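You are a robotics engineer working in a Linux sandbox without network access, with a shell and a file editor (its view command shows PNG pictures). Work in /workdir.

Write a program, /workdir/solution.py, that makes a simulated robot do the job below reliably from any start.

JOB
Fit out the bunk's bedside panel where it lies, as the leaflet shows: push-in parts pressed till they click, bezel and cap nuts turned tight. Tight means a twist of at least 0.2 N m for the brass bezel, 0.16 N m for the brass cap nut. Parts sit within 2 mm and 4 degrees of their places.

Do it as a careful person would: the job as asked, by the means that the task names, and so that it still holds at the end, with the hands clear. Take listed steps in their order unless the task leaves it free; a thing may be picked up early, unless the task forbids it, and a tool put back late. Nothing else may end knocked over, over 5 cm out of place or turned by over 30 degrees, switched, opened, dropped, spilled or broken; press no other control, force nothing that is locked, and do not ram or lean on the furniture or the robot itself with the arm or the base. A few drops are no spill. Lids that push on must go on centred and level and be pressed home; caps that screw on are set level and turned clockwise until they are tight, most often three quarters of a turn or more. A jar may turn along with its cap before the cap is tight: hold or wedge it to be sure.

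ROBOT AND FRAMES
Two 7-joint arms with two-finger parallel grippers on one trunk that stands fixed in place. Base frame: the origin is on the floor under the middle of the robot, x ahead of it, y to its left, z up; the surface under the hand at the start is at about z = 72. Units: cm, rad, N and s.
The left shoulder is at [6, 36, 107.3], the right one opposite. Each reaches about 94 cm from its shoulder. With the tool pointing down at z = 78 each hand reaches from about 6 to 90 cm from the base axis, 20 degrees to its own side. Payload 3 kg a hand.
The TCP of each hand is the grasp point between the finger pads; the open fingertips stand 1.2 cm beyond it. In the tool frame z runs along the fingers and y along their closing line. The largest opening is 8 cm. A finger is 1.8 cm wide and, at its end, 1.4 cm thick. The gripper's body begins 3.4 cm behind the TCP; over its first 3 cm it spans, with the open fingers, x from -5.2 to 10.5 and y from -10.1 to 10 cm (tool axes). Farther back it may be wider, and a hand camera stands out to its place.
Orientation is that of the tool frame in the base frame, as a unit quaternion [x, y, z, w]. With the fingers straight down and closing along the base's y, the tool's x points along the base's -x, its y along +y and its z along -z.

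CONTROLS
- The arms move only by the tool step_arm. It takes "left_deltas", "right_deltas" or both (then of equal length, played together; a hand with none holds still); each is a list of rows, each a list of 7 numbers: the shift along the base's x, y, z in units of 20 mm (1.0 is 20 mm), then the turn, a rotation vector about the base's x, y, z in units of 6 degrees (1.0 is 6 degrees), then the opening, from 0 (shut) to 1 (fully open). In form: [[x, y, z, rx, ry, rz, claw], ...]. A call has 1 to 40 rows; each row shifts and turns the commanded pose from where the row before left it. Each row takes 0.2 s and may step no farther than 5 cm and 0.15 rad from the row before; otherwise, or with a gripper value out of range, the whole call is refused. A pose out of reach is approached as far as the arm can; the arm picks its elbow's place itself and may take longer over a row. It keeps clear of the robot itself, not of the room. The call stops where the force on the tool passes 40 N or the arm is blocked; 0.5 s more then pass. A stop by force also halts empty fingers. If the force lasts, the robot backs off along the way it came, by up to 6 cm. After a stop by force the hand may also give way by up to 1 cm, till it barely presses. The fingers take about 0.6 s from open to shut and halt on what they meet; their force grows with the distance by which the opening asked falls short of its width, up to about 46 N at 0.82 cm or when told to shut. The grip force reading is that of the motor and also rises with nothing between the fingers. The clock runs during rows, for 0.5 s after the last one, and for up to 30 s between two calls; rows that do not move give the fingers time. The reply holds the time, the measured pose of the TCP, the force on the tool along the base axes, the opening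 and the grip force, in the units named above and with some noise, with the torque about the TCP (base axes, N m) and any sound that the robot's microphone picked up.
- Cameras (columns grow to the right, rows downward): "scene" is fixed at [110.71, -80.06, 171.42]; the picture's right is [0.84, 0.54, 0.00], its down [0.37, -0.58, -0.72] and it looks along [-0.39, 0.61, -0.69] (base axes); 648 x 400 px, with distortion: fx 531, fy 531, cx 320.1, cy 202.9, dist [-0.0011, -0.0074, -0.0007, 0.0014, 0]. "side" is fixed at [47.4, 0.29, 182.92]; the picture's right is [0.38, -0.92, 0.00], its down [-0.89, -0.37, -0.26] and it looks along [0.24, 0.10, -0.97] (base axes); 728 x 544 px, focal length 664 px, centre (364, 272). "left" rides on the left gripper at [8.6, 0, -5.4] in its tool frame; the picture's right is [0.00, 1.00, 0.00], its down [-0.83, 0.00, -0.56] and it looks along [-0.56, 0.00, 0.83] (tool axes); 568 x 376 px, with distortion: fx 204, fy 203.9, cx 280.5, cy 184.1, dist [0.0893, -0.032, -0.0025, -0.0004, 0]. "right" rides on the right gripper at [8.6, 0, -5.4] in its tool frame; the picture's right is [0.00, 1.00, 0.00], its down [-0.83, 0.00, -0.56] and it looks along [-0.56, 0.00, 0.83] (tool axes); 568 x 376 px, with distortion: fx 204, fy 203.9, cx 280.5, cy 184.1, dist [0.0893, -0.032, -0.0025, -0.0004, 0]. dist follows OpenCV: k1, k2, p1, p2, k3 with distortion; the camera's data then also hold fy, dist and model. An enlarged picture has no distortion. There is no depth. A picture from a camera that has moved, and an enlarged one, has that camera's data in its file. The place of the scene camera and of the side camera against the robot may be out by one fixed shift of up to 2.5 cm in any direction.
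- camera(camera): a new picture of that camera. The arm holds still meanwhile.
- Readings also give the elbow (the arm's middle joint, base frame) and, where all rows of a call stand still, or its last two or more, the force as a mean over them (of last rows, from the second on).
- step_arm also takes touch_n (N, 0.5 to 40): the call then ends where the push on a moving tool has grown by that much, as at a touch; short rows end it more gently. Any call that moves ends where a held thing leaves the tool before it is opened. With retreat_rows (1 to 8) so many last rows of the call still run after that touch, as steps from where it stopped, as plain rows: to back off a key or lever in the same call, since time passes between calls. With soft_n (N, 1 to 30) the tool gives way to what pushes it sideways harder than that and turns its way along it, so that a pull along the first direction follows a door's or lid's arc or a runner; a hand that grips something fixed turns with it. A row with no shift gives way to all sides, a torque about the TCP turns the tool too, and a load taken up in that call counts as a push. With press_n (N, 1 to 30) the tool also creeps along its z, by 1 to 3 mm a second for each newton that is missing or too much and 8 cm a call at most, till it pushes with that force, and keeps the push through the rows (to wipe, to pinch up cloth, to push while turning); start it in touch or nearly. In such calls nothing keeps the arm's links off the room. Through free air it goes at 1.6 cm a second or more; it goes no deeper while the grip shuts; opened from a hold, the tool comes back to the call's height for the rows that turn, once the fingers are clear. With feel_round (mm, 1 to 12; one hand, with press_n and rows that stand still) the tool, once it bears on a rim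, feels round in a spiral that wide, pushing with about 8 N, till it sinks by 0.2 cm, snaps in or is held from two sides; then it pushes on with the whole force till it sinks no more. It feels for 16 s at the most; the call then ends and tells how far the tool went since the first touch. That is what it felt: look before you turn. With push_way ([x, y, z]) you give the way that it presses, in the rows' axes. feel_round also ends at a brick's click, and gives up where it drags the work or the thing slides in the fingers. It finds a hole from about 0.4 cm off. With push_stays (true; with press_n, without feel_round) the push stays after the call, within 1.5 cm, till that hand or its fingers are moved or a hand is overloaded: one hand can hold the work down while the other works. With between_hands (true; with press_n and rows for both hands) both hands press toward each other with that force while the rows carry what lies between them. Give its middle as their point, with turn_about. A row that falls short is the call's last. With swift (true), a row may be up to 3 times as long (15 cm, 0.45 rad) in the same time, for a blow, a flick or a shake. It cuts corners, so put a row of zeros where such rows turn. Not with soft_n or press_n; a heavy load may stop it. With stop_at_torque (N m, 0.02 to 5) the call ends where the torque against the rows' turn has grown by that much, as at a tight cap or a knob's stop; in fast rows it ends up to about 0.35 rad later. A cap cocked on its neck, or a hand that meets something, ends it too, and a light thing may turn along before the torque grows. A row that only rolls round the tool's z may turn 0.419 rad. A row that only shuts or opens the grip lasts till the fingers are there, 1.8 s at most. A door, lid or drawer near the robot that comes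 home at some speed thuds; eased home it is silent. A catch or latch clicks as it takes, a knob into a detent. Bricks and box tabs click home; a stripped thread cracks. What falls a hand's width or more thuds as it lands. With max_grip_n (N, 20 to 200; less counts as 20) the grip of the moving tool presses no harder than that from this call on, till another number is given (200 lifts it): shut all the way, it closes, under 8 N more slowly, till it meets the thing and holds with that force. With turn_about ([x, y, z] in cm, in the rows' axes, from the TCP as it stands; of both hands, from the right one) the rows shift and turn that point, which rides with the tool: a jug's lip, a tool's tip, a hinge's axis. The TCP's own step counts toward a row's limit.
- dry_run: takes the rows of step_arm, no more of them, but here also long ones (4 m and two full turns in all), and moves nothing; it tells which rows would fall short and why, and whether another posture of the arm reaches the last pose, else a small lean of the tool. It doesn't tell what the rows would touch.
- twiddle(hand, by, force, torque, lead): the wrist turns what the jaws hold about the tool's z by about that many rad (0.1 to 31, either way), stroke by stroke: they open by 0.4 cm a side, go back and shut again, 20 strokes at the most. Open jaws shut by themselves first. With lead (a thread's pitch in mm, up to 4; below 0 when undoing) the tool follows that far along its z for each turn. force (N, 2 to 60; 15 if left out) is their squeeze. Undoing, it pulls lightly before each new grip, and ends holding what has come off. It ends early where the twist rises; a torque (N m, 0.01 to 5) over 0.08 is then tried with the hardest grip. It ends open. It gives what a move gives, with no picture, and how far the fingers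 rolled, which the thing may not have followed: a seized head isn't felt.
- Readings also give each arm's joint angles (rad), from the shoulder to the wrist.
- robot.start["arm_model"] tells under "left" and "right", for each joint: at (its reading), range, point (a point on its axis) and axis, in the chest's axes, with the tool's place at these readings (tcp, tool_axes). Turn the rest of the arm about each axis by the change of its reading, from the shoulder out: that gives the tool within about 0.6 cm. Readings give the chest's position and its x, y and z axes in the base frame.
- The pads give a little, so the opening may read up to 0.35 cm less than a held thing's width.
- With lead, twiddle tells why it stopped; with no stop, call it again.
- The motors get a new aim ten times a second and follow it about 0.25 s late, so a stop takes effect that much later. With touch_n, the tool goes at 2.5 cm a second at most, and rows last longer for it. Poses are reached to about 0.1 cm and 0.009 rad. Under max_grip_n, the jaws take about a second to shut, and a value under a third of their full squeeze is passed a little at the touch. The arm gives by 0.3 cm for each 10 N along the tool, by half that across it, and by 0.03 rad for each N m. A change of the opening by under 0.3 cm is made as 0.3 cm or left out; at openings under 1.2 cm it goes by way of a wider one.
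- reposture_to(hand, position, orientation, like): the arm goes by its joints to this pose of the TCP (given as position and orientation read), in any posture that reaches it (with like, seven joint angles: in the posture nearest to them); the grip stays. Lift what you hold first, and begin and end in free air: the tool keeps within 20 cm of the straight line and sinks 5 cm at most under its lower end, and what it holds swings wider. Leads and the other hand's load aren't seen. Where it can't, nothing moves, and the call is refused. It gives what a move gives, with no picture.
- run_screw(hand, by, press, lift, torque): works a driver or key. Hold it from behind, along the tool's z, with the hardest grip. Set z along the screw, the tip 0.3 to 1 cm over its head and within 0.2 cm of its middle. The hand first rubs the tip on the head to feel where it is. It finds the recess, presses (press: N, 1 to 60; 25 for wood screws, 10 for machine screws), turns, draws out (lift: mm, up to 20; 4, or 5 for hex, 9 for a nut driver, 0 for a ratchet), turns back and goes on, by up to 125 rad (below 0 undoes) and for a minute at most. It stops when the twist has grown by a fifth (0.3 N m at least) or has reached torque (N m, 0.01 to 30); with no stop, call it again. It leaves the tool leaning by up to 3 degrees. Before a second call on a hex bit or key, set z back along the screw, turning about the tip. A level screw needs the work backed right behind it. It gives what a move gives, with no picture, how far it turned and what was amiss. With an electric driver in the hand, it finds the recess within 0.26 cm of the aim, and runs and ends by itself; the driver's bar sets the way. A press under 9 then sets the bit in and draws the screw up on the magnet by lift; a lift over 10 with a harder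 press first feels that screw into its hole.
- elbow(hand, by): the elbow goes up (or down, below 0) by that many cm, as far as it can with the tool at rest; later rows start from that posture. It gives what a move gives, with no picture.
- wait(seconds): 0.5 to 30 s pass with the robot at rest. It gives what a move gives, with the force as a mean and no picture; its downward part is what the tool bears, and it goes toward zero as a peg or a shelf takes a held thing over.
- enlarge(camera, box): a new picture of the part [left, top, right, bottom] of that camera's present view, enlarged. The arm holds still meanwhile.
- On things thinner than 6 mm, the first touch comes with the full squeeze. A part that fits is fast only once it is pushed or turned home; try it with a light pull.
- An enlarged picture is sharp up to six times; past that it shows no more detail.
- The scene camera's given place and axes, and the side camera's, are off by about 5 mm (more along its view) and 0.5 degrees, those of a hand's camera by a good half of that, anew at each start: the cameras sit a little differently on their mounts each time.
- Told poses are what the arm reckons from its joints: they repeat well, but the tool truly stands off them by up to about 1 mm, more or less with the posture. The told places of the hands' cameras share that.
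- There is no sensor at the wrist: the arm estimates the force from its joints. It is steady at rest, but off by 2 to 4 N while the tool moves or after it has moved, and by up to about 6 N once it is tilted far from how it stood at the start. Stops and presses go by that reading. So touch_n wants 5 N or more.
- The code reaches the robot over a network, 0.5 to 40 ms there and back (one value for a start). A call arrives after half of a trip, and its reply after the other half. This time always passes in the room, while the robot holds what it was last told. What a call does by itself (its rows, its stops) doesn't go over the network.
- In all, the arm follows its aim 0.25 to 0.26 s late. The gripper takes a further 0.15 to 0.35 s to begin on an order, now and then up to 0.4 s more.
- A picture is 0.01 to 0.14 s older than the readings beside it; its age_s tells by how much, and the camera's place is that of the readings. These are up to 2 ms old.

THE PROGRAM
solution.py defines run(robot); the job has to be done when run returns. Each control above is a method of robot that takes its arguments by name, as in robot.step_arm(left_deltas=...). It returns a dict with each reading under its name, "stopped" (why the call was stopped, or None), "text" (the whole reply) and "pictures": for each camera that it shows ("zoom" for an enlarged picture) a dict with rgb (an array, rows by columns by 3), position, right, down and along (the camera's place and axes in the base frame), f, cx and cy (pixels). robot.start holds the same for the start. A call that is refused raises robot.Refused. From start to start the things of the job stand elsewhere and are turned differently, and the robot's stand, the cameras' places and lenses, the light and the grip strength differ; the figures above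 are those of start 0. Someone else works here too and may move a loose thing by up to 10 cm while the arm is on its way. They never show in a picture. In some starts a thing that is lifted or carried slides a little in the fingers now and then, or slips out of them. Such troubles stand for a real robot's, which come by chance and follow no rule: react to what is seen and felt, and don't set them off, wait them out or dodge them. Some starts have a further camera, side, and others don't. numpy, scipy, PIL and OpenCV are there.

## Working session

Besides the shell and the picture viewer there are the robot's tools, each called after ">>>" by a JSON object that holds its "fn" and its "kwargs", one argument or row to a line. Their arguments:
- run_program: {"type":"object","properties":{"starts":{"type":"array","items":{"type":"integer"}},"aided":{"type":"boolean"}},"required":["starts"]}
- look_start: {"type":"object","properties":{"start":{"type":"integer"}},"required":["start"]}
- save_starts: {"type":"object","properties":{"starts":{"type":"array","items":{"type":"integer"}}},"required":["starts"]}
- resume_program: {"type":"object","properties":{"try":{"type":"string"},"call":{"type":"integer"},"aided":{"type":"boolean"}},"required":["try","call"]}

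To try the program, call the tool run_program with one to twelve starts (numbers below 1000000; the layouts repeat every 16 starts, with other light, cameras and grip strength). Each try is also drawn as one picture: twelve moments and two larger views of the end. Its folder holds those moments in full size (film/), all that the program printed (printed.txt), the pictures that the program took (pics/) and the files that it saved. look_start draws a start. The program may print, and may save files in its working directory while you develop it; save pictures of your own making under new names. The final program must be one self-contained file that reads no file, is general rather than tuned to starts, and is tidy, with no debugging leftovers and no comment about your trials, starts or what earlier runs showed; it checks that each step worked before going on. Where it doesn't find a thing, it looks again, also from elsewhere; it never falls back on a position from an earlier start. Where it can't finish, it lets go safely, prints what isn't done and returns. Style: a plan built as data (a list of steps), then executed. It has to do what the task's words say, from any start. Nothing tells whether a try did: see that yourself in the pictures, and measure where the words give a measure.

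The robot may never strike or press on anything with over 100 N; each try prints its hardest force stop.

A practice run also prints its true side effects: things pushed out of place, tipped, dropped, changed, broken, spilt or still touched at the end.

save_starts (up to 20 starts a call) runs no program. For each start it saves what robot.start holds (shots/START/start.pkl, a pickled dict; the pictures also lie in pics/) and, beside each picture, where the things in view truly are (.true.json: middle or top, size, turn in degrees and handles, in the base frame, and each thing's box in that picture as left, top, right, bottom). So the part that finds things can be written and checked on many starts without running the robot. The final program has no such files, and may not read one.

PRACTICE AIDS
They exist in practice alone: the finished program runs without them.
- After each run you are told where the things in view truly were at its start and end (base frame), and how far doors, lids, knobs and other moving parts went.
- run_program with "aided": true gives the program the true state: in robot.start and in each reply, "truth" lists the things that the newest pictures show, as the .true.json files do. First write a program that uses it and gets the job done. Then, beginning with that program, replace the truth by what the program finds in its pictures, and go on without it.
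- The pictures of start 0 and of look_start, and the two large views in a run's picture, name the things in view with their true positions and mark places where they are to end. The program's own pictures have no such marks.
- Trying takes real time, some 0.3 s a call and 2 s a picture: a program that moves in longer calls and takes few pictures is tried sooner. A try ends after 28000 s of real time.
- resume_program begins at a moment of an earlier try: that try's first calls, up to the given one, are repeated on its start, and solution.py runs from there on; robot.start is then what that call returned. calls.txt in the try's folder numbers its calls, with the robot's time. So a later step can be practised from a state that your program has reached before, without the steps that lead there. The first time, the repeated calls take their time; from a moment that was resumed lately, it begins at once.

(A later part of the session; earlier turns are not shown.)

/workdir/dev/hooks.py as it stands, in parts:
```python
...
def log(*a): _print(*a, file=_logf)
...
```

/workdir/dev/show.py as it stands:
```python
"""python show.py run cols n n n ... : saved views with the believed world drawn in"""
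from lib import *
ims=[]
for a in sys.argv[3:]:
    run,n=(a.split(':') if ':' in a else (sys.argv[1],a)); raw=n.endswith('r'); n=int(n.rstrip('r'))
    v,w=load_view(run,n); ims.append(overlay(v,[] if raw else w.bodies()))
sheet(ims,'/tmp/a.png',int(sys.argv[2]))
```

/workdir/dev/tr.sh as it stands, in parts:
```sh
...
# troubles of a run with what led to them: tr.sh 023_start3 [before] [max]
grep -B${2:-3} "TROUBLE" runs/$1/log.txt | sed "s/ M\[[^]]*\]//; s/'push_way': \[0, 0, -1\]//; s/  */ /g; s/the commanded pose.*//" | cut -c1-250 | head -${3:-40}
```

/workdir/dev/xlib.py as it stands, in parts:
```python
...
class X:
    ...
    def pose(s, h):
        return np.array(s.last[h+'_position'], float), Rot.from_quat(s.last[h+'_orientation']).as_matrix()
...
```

>>> {"fn": "run_program", "kwargs": {
  "starts": [2,4,7,11,12,14],
  "aided": true
}}

```text
start 2: the program ran to its end; ended at 2540 s after 1045 calls; force stops 0; side effects: bed peg on the floor; picture: runs/037_start2/film.png
truly, at the start (base frame, cm): opal lens middle [65.9, 32.0, 72.6], turned -111.0 degrees; ledge board middle [83.4, 38.5, 74.9], turned -90.0 degrees; book bar middle [55.2, -0.7, 72.5], turned -90.0 degrees; light can middle [58.0, 34.0, 73.9], turned 3.0 degrees; lamp module middle [76.4, 53.9, 73.4], turned 16.0 degrees; brass bezel middle [62.2, 45.8, 73.5], turned 13.0 degrees; mounting frame middle [56.0, -24.7, 73.7], turned -80.0 degrees; rocker insert middle [87.9, -18.1, 72.8], turned 126.0 degrees; charging insert middle [57.7, -14.7, 73.0], turned 178.0 degrees; dimmer insert middle [87.8, -6.0, 73.2], turned 156.0 degrees; switch cover middle [65.1, -23.6, 72.6], turned -83.0 degrees; dimmer knob middle [87.6, -32.1, 72.8], turned 90.0 degrees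; left ledge bracket middle [75.9, 43.5, 76.7], turned -90.0 degrees; brass cap nut middle [87.7, -38.0, 72.9], turned 88.0 degrees; right ledge bracket middle [75.9, 33.5, 76.7], turned -90.0 degrees; brass cap nut middle [77.1, -33.1, 72.9], turned 178.0 degrees
truly, at the end (base frame, cm): opal lens middle [76.8, 17.0, 77.4], turned 72.0 degrees; ledge board middle [63.2, 11.6, 77.6], turned -90.0 degrees; book bar middle [67.2, 11.5, 80.6], turned -90.0 degrees; light can middle [76.9, 16.9, 74.6], turned -55.0 degrees; lamp module middle [76.9, 17.0, 76.1], turned 9.0 degrees; brass bezel middle [76.9, 16.9, 76.9], turned -26.0 degrees; mounting frame middle [77.5, -2.5, 74.2], turned -90.0 degrees; rocker insert middle [77.5, 0.5, 75.4], turned -90.0 degrees; charging insert middle [77.5, -2.3, 75.4], turned -90.0 degrees; dimmer insert middle [77.5, -5.4, 75.9], turned -90.0 degrees; switch cover middle [77.5, -2.5, 75.7], turned -90.0 degrees; dimmer knob middle [77.5, -5.4, 77.6], turned 116.0 degrees; left ledge bracket middle [65.2, 21.5, 78.0], turned -90.0 degrees; brass cap nut middle [67.2, 21.5, 82.0], turned 151.0 degrees; right ledge bracket middle [65.2, 1.5, 78.0], turned -90.0 degrees; brass cap nut middle [67.2, 1.5, 82.0], turned -49.0 degrees
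Stopped at 17 peg the peg is nowhere to be seen
calls 1045 pics 254 cpu 519 {'MOVE': 42, 'TROUBLE': 12, 'SEARCH': 1, 'LOCATE': 10, 'SLID': 0, 'PRESS': 1, 'heard: pop': 0, 'at 40 N': 0}

start 4: the program ran to its end; ended at 3012 s after 1369 calls; force stops 0; side effects: bed nut left is still touched; picture: runs/037_start4/film.png
truly, at the start (base frame, cm): opal lens middle [65.0, 32.4, 72.6], turned -151.0 degrees; ledge board middle [83.4, 38.5, 74.9], turned -90.0 degrees; book bar middle [56.2, 3.2, 72.5], turned -94.0 degrees; light can middle [55.3, 35.4, 73.9], turned 91.0 degrees; lamp module middle [54.7, 24.8, 73.4], turned -133.0 degrees; brass bezel middle [70.0, 54.1, 73.5], turned -57.0 degrees; mounting frame middle [80.2, -41.1, 73.7], turned 83.0 degrees; rocker insert middle [62.1, -30.0, 72.8], turned 47.0 degrees; charging insert middle [70.4, -43.3, 73.0], turned -5.0 degrees; dimmer insert middle [60.4, -35.7, 73.2], turned 107.0 degrees; switch cover middle [70.5, -21.4, 72.6], turned 3.0 degrees; dimmer knob middle [71.6, -29.5, 72.8], turned -53.0 degrees; left ledge bracket middle [75.9, 43.5, 76.7], turned -90.0 degrees; brass cap nut middle [57.3, -14.2, 72.9], turned 9.0 degrees; right ledge bracket middle [75.9, 33.5, 76.7], turned -90.0 degrees; brass cap nut middle [69.9, -14.9, 72.9], turned 32.0 degrees
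truly, at the end (base frame, cm): opal lens middle [76.9, 17.0, 77.4], turned 44.0 degrees; ledge board middle [63.1, 11.6, 77.6], turned -90.0 degrees; book bar middle [67.1, 11.5, 80.6], turned -90.0 degrees; light can middle [76.9, 17.0, 74.6], turned 31.0 degrees; lamp module middle [76.9, 17.0, 76.1], turned 178.0 degrees; brass bezel middle [76.9, 17.0, 76.9], turned -83.0 degrees; mounting frame middle [77.4, -2.5, 74.2], turned -90.0 degrees; rocker insert middle [77.4, 0.5, 75.4], turned -90.0 degrees; charging insert middle [77.4, -2.3, 75.4], turned -90.0 degrees; dimmer insert middle [77.4, -5.4, 75.9], turned -90.0 degrees; switch cover middle [77.4, -2.5, 75.7], turned -90.0 degrees; dimmer knob middle [77.4, -5.4, 77.6], turned -97.0 degrees; left ledge bracket middle [65.2, 21.5, 78.0], turned -90.0 degrees; brass cap nut middle [67.0, 1.2, 83.8], turned -37.0 degrees; right ledge bracket middle [65.2, 1.5, 78.0], turned -90.0 degrees; brass cap nut middle [67.2, 21.5, 82.0], turned 11.0 degrees
Stopped at 15 brass cap nut the brass cap nut did not go into its hole
calls 1369 pics 291 cpu 380 {'MOVE': 39, 'TROUBLE': 18, 'SEARCH': 1, 'LOCATE': 6, 'SLID': 1, 'PRESS': 0, 'heard: pop': 0, 'at 40 N': 0}

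start 7: the program ran to its end; ended at 3130 s after 1357 calls; force stops 1, the hardest at 41 N; side effects: none; picture: runs/037_start7/film.png
truly, at the start (base frame, cm): opal lens middle [90.5, 35.6, 72.6], turned -49.0 degrees; ledge board middle [83.4, 38.5, 74.9], turned -90.0 degrees; book bar middle [56.3, 9.1, 72.5], turned -92.0 degrees; light can middle [61.7, 50.2, 73.9], turned -112.0 degrees; lamp module middle [56.4, 24.5, 73.4], turned -96.0 degrees; brass bezel middle [62.0, 34.3, 73.5], turned -172.0 degrees; mounting frame middle [59.0, -43.2, 73.7], turned 33.0 degrees; rocker insert middle [57.9, -23.0, 72.8], turned -9.0 degrees; charging insert middle [70.1, -38.4, 73.0], turned 12.0 degrees; dimmer insert middle [60.2, -33.4, 73.2], turned -153.0 degrees; switch cover middle [78.8, -39.0, 72.6], turned -90.0 degrees; dimmer knob middle [62.9, -25.7, 72.8], turned 148.0 degrees; left ledge bracket middle [75.9, 43.5, 76.7], turned -90.0 degrees; brass cap nut middle [56.2, -11.7, 72.9], turned 126.0 degrees; right ledge bracket middle [75.9, 33.5, 76.7], turned -90.0 degrees; brass cap nut middle [63.2, -20.6, 72.9], turned 144.0 degrees
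truly, at the end (base frame, cm): opal lens middle [77.0, 16.9, 77.5], turned -172.0 degrees; ledge board middle [63.2, 11.6, 77.6], turned -90.0 degrees; book bar middle [67.3, 11.4, 80.6], turned -90.0 degrees; light can middle [77.0, 16.9, 74.6], turned 172.0 degrees; lamp module middle [77.0, 16.9, 76.1], turned 144.0 degrees; brass bezel middle [77.0, 16.9, 76.9], turned 86.0 degrees; mounting frame middle [77.5, -2.5, 74.2], turned -90.0 degrees; rocker insert middle [77.5, 0.5, 75.4], turned -90.0 degrees; charging insert middle [77.5, -2.3, 75.4], turned -90.0 degrees; dimmer insert middle [77.5, -5.4, 75.9], turned -90.0 degrees; switch cover middle [77.5, -2.5, 75.7], turned -90.0 degrees; dimmer knob middle [77.5, -5.4, 77.6], turned 71.0 degrees; left ledge bracket middle [65.2, 21.4, 78.0], turned -90.0 degrees; brass cap nut middle [67.2, 21.4, 82.0], turned -126.0 degrees; right ledge bracket middle [65.3, 1.4, 78.0], turned -90.0 degrees; brass cap nut middle [67.3, 1.4, 82.0], turned 136.0 degrees
done
calls 1357 pics 325 cpu 714 {'MOVE': 54, 'TROUBLE': 17, 'SEARCH': 2, 'LOCATE': 17, 'SLID': 7, 'PRESS': 1, 'heard: pop': 1, 'at 40 N': 0}

start 11: the program ran to its end; ended at 2295 s after 969 calls; force stops 0; side effects: none; picture: runs/037_start11/film.png
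truly, at the start (base frame, cm): opal lens middle [64.6, 19.3, 72.6], turned -106.0 degrees; ledge board middle [83.4, 28.5, 74.9], turned -90.0 degrees; book bar middle [56.9, 2.1, 72.5], turned -81.0 degrees; light can middle [56.5, 21.4, 73.9], turned 80.0 degrees; lamp module middle [66.2, 28.6, 73.4], turned -56.0 degrees; brass bezel middle [65.4, 43.2, 73.5], turned 24.0 degrees; mounting frame middle [59.6, -30.5, 73.7], turned -86.0 degrees; rocker insert middle [64.9, -56.6, 72.8], turned -16.0 degrees; charging insert middle [56.0, -47.9, 73.0], turned -21.0 degrees; dimmer insert middle [61.1, -40.8, 73.2], turned -97.0 degrees; switch cover middle [83.8, -47.5, 72.6], turned -41.0 degrees; dimmer knob middle [72.0, -48.9, 72.8], turned 174.0 degrees; left ledge bracket middle [75.9, 33.5, 76.7], turned -90.0 degrees; brass cap nut middle [57.8, -18.3, 72.9], turned -15.0 degrees; right ledge bracket middle [75.9, 23.5, 76.7], turned -90.0 degrees; brass cap nut middle [72.2, -43.6, 72.9], turned -16.0 degrees
truly, at the end (base frame, cm): opal lens middle [76.9, 7.0, 77.4], turned 116.0 degrees; ledge board middle [63.1, 1.7, 77.6], turned -90.0 degrees; book bar middle [67.2, 1.5, 80.6], turned -90.0 degrees; light can middle [76.9, 7.0, 74.6], turned -150.0 degrees; lamp module middle [76.9, 7.0, 76.1], turned 157.0 degrees; brass bezel middle [76.9, 7.0, 76.9], turned -94.0 degrees; mounting frame middle [77.4, -12.4, 74.2], turned -90.0 degrees; rocker insert middle [77.4, -9.4, 75.4], turned -90.0 degrees; charging insert middle [77.4, -12.2, 75.4], turned -90.0 degrees; dimmer insert middle [77.4, -15.3, 75.9], turned -90.0 degrees; switch cover middle [77.4, -12.4, 75.7], turned -90.0 degrees; dimmer knob middle [77.4, -15.3, 77.6], turned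 -140.0 degrees; left ledge bracket middle [65.2, 11.6, 78.0], turned -90.0 degrees; brass cap nut middle [67.2, -8.4, 82.0], turned 84.0 degrees; right ledge bracket middle [65.2, -8.4, 78.0], turned -90.0 degrees; brass cap nut middle [67.2, 11.6, 82.0], turned 138.0 degrees
Stopped at 17 peg there is no way to grip the peg
calls 969 pics 231 cpu 473 {'MOVE': 39, 'TROUBLE': 11, 'SEARCH': 1, 'LOCATE': 9, 'SLID': 1, 'PRESS': 0, 'heard: pop': 0, 'at 40 N': 0}

start 12: the program ran to its end; ended at 1316 s after 611 calls; force stops 0; side effects: none; picture: runs/037_start12/film.png
truly, at the start (base frame, cm): opal lens middle [78.8, 44.6, 72.6], turned 3.0 degrees; ledge board middle [83.4, 28.5, 74.9], turned -90.0 degrees; book bar middle [56.8, 8.0, 72.5], turned -87.0 degrees; light can middle [62.5, 26.9, 73.9], turned -85.0 degrees; lamp module middle [58.7, 38.7, 73.4], turned -78.0 degrees; brass bezel middle [67.1, 42.9, 73.5], turned -180.0 degrees; mounting frame middle [60.3, -31.3, 73.7], turned -79.0 degrees; rocker insert middle [66.0, -50.9, 72.8], turned 55.0 degrees; charging insert middle [88.5, -45.8, 73.0], turned 96.0 degrees; dimmer insert middle [74.6, -53.4, 73.2], turned 40.0 degrees; switch cover middle [64.5, -43.2, 72.6], turned 14.0 degrees; dimmer knob middle [54.3, -25.5, 72.8], turned -5.0 degrees; left ledge bracket middle [75.9, 33.5, 76.7], turned -90.0 degrees; brass cap nut middle [90.1, -36.6, 72.9], turned -39.0 degrees; right ledge bracket middle [75.9, 23.5, 76.7], turned -90.0 degrees; brass cap nut middle [53.9, -18.3, 72.9], turned 45.0 degrees
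truly, at the end (base frame, cm): opal lens middle [76.9, 6.9, 77.4], turned -102.0 degrees; ledge board middle [63.2, 1.6, 77.6], turned -90.0 degrees; book bar middle [67.2, 1.5, 80.6], turned -90.0 degrees; light can middle [77.0, 6.9, 74.6], turned -130.0 degrees; lamp module middle [77.0, 6.9, 76.1], turned -90.0 degrees; brass bezel middle [77.0, 6.9, 76.9], turned -133.0 degrees; mounting frame middle [77.4, -12.6, 74.2], turned -90.0 degrees; rocker insert middle [77.4, -9.6, 75.4], turned 90.0 degrees; charging insert middle [77.4, -12.4, 75.4], turned -90.0 degrees; dimmer insert middle [77.4, -15.5, 75.9], turned -90.0 degrees; switch cover middle [77.4, -12.6, 75.7], turned -90.0 degrees; dimmer knob middle [77.4, -15.5, 77.6], turned -33.0 degrees; left ledge bracket middle [65.2, 11.5, 78.0], turned -90.0 degrees; brass cap nut middle [67.2, -8.5, 82.6], turned 132.0 degrees; right ledge bracket middle [65.2, -8.5, 78.0], turned -90.0 degrees; brass cap nut middle [67.2, 11.5, 82.0], turned 110.0 degrees
Stopped at 15 brass cap nut the brass cap nut is stuck
calls 611 pics 143 cpu 205 {'MOVE': 23, 'TROUBLE': 3, 'SEARCH': 1, 'LOCATE': 2, 'SLID': 0, 'PRESS': 0, 'heard: pop': 1, 'at 40 N': 0}

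start 14: the program ran to its end; ended at 1910 s after 802 calls; force stops 0; side effects: bed peg on the floor; picture: runs/037_start14/film.png
truly, at the start (base frame, cm): opal lens middle [92.6, 30.5, 72.6], turned -50.0 degrees; ledge board middle [83.4, 28.5, 74.9], turned -90.0 degrees; book bar middle [57.2, 1.7, 72.5], turned -97.0 degrees; light can middle [64.8, 21.2, 73.9], turned 124.0 degrees; lamp module middle [66.6, 31.2, 73.4], turned -135.0 degrees; brass bezel middle [58.1, 37.3, 73.5], turned 127.0 degrees; mounting frame middle [58.6, -28.7, 73.7], turned -60.0 degrees; rocker insert middle [55.4, -40.4, 72.8], turned 168.0 degrees; charging insert middle [87.1, -16.0, 73.0], turned 68.0 degrees; dimmer insert middle [63.3, -43.5, 73.2], turned -10.0 degrees; switch cover middle [71.4, -32.5, 72.6], turned -101.0 degrees; dimmer knob middle [82.0, -44.3, 72.8], turned 138.0 degrees; left ledge bracket middle [75.9, 33.5, 76.7], turned -90.0 degrees; brass cap nut middle [67.4, -49.3, 72.9], turned -171.0 degrees; right ledge bracket middle [75.9, 23.5, 76.7], turned -90.0 degrees; brass cap nut middle [59.2, -54.8, 72.9], turned -140.0 degrees
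truly, at the end (base frame, cm): opal lens middle [76.9, 7.1, 77.4], turned 122.0 degrees; ledge board middle [63.2, 1.7, 77.6], turned -90.0 degrees; book bar middle [67.3, 1.6, 80.6], turned -90.0 degrees; light can middle [76.9, 7.1, 74.6], turned 56.0 degrees; lamp module middle [76.9, 7.1, 76.1], turned -126.0 degrees; brass bezel middle [76.9, 7.1, 76.9], turned -114.0 degrees; mounting frame middle [77.5, -12.4, 74.2], turned -90.0 degrees; rocker insert middle [77.5, -9.4, 75.4], turned -90.0 degrees; charging insert middle [77.5, -12.2, 75.4], turned -90.0 degrees; dimmer insert middle [77.5, -15.3, 75.9], turned -90.0 degrees; switch cover middle [77.5, -12.4, 75.7], turned -90.0 degrees; dimmer knob middle [77.5, -15.3, 77.6], turned 109.0 degrees; left ledge bracket middle [65.2, 11.6, 78.0], turned -90.0 degrees; brass cap nut middle [67.2, 11.6, 82.0], turned -152.0 degrees; right ledge bracket middle [65.2, -8.4, 78.0], turned -90.0 degrees; brass cap nut middle [67.2, -8.4, 82.0], turned -75.0 degrees
Stopped at 17 peg the peg is nowhere to be seen
calls 802 pics 189 cpu 251 {'MOVE': 29, 'TROUBLE': 4, 'SEARCH': 1, 'LOCATE': 2, 'SLID': 0, 'PRESS': 1, 'heard: pop': 2, 'at 40 N': 0}
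```

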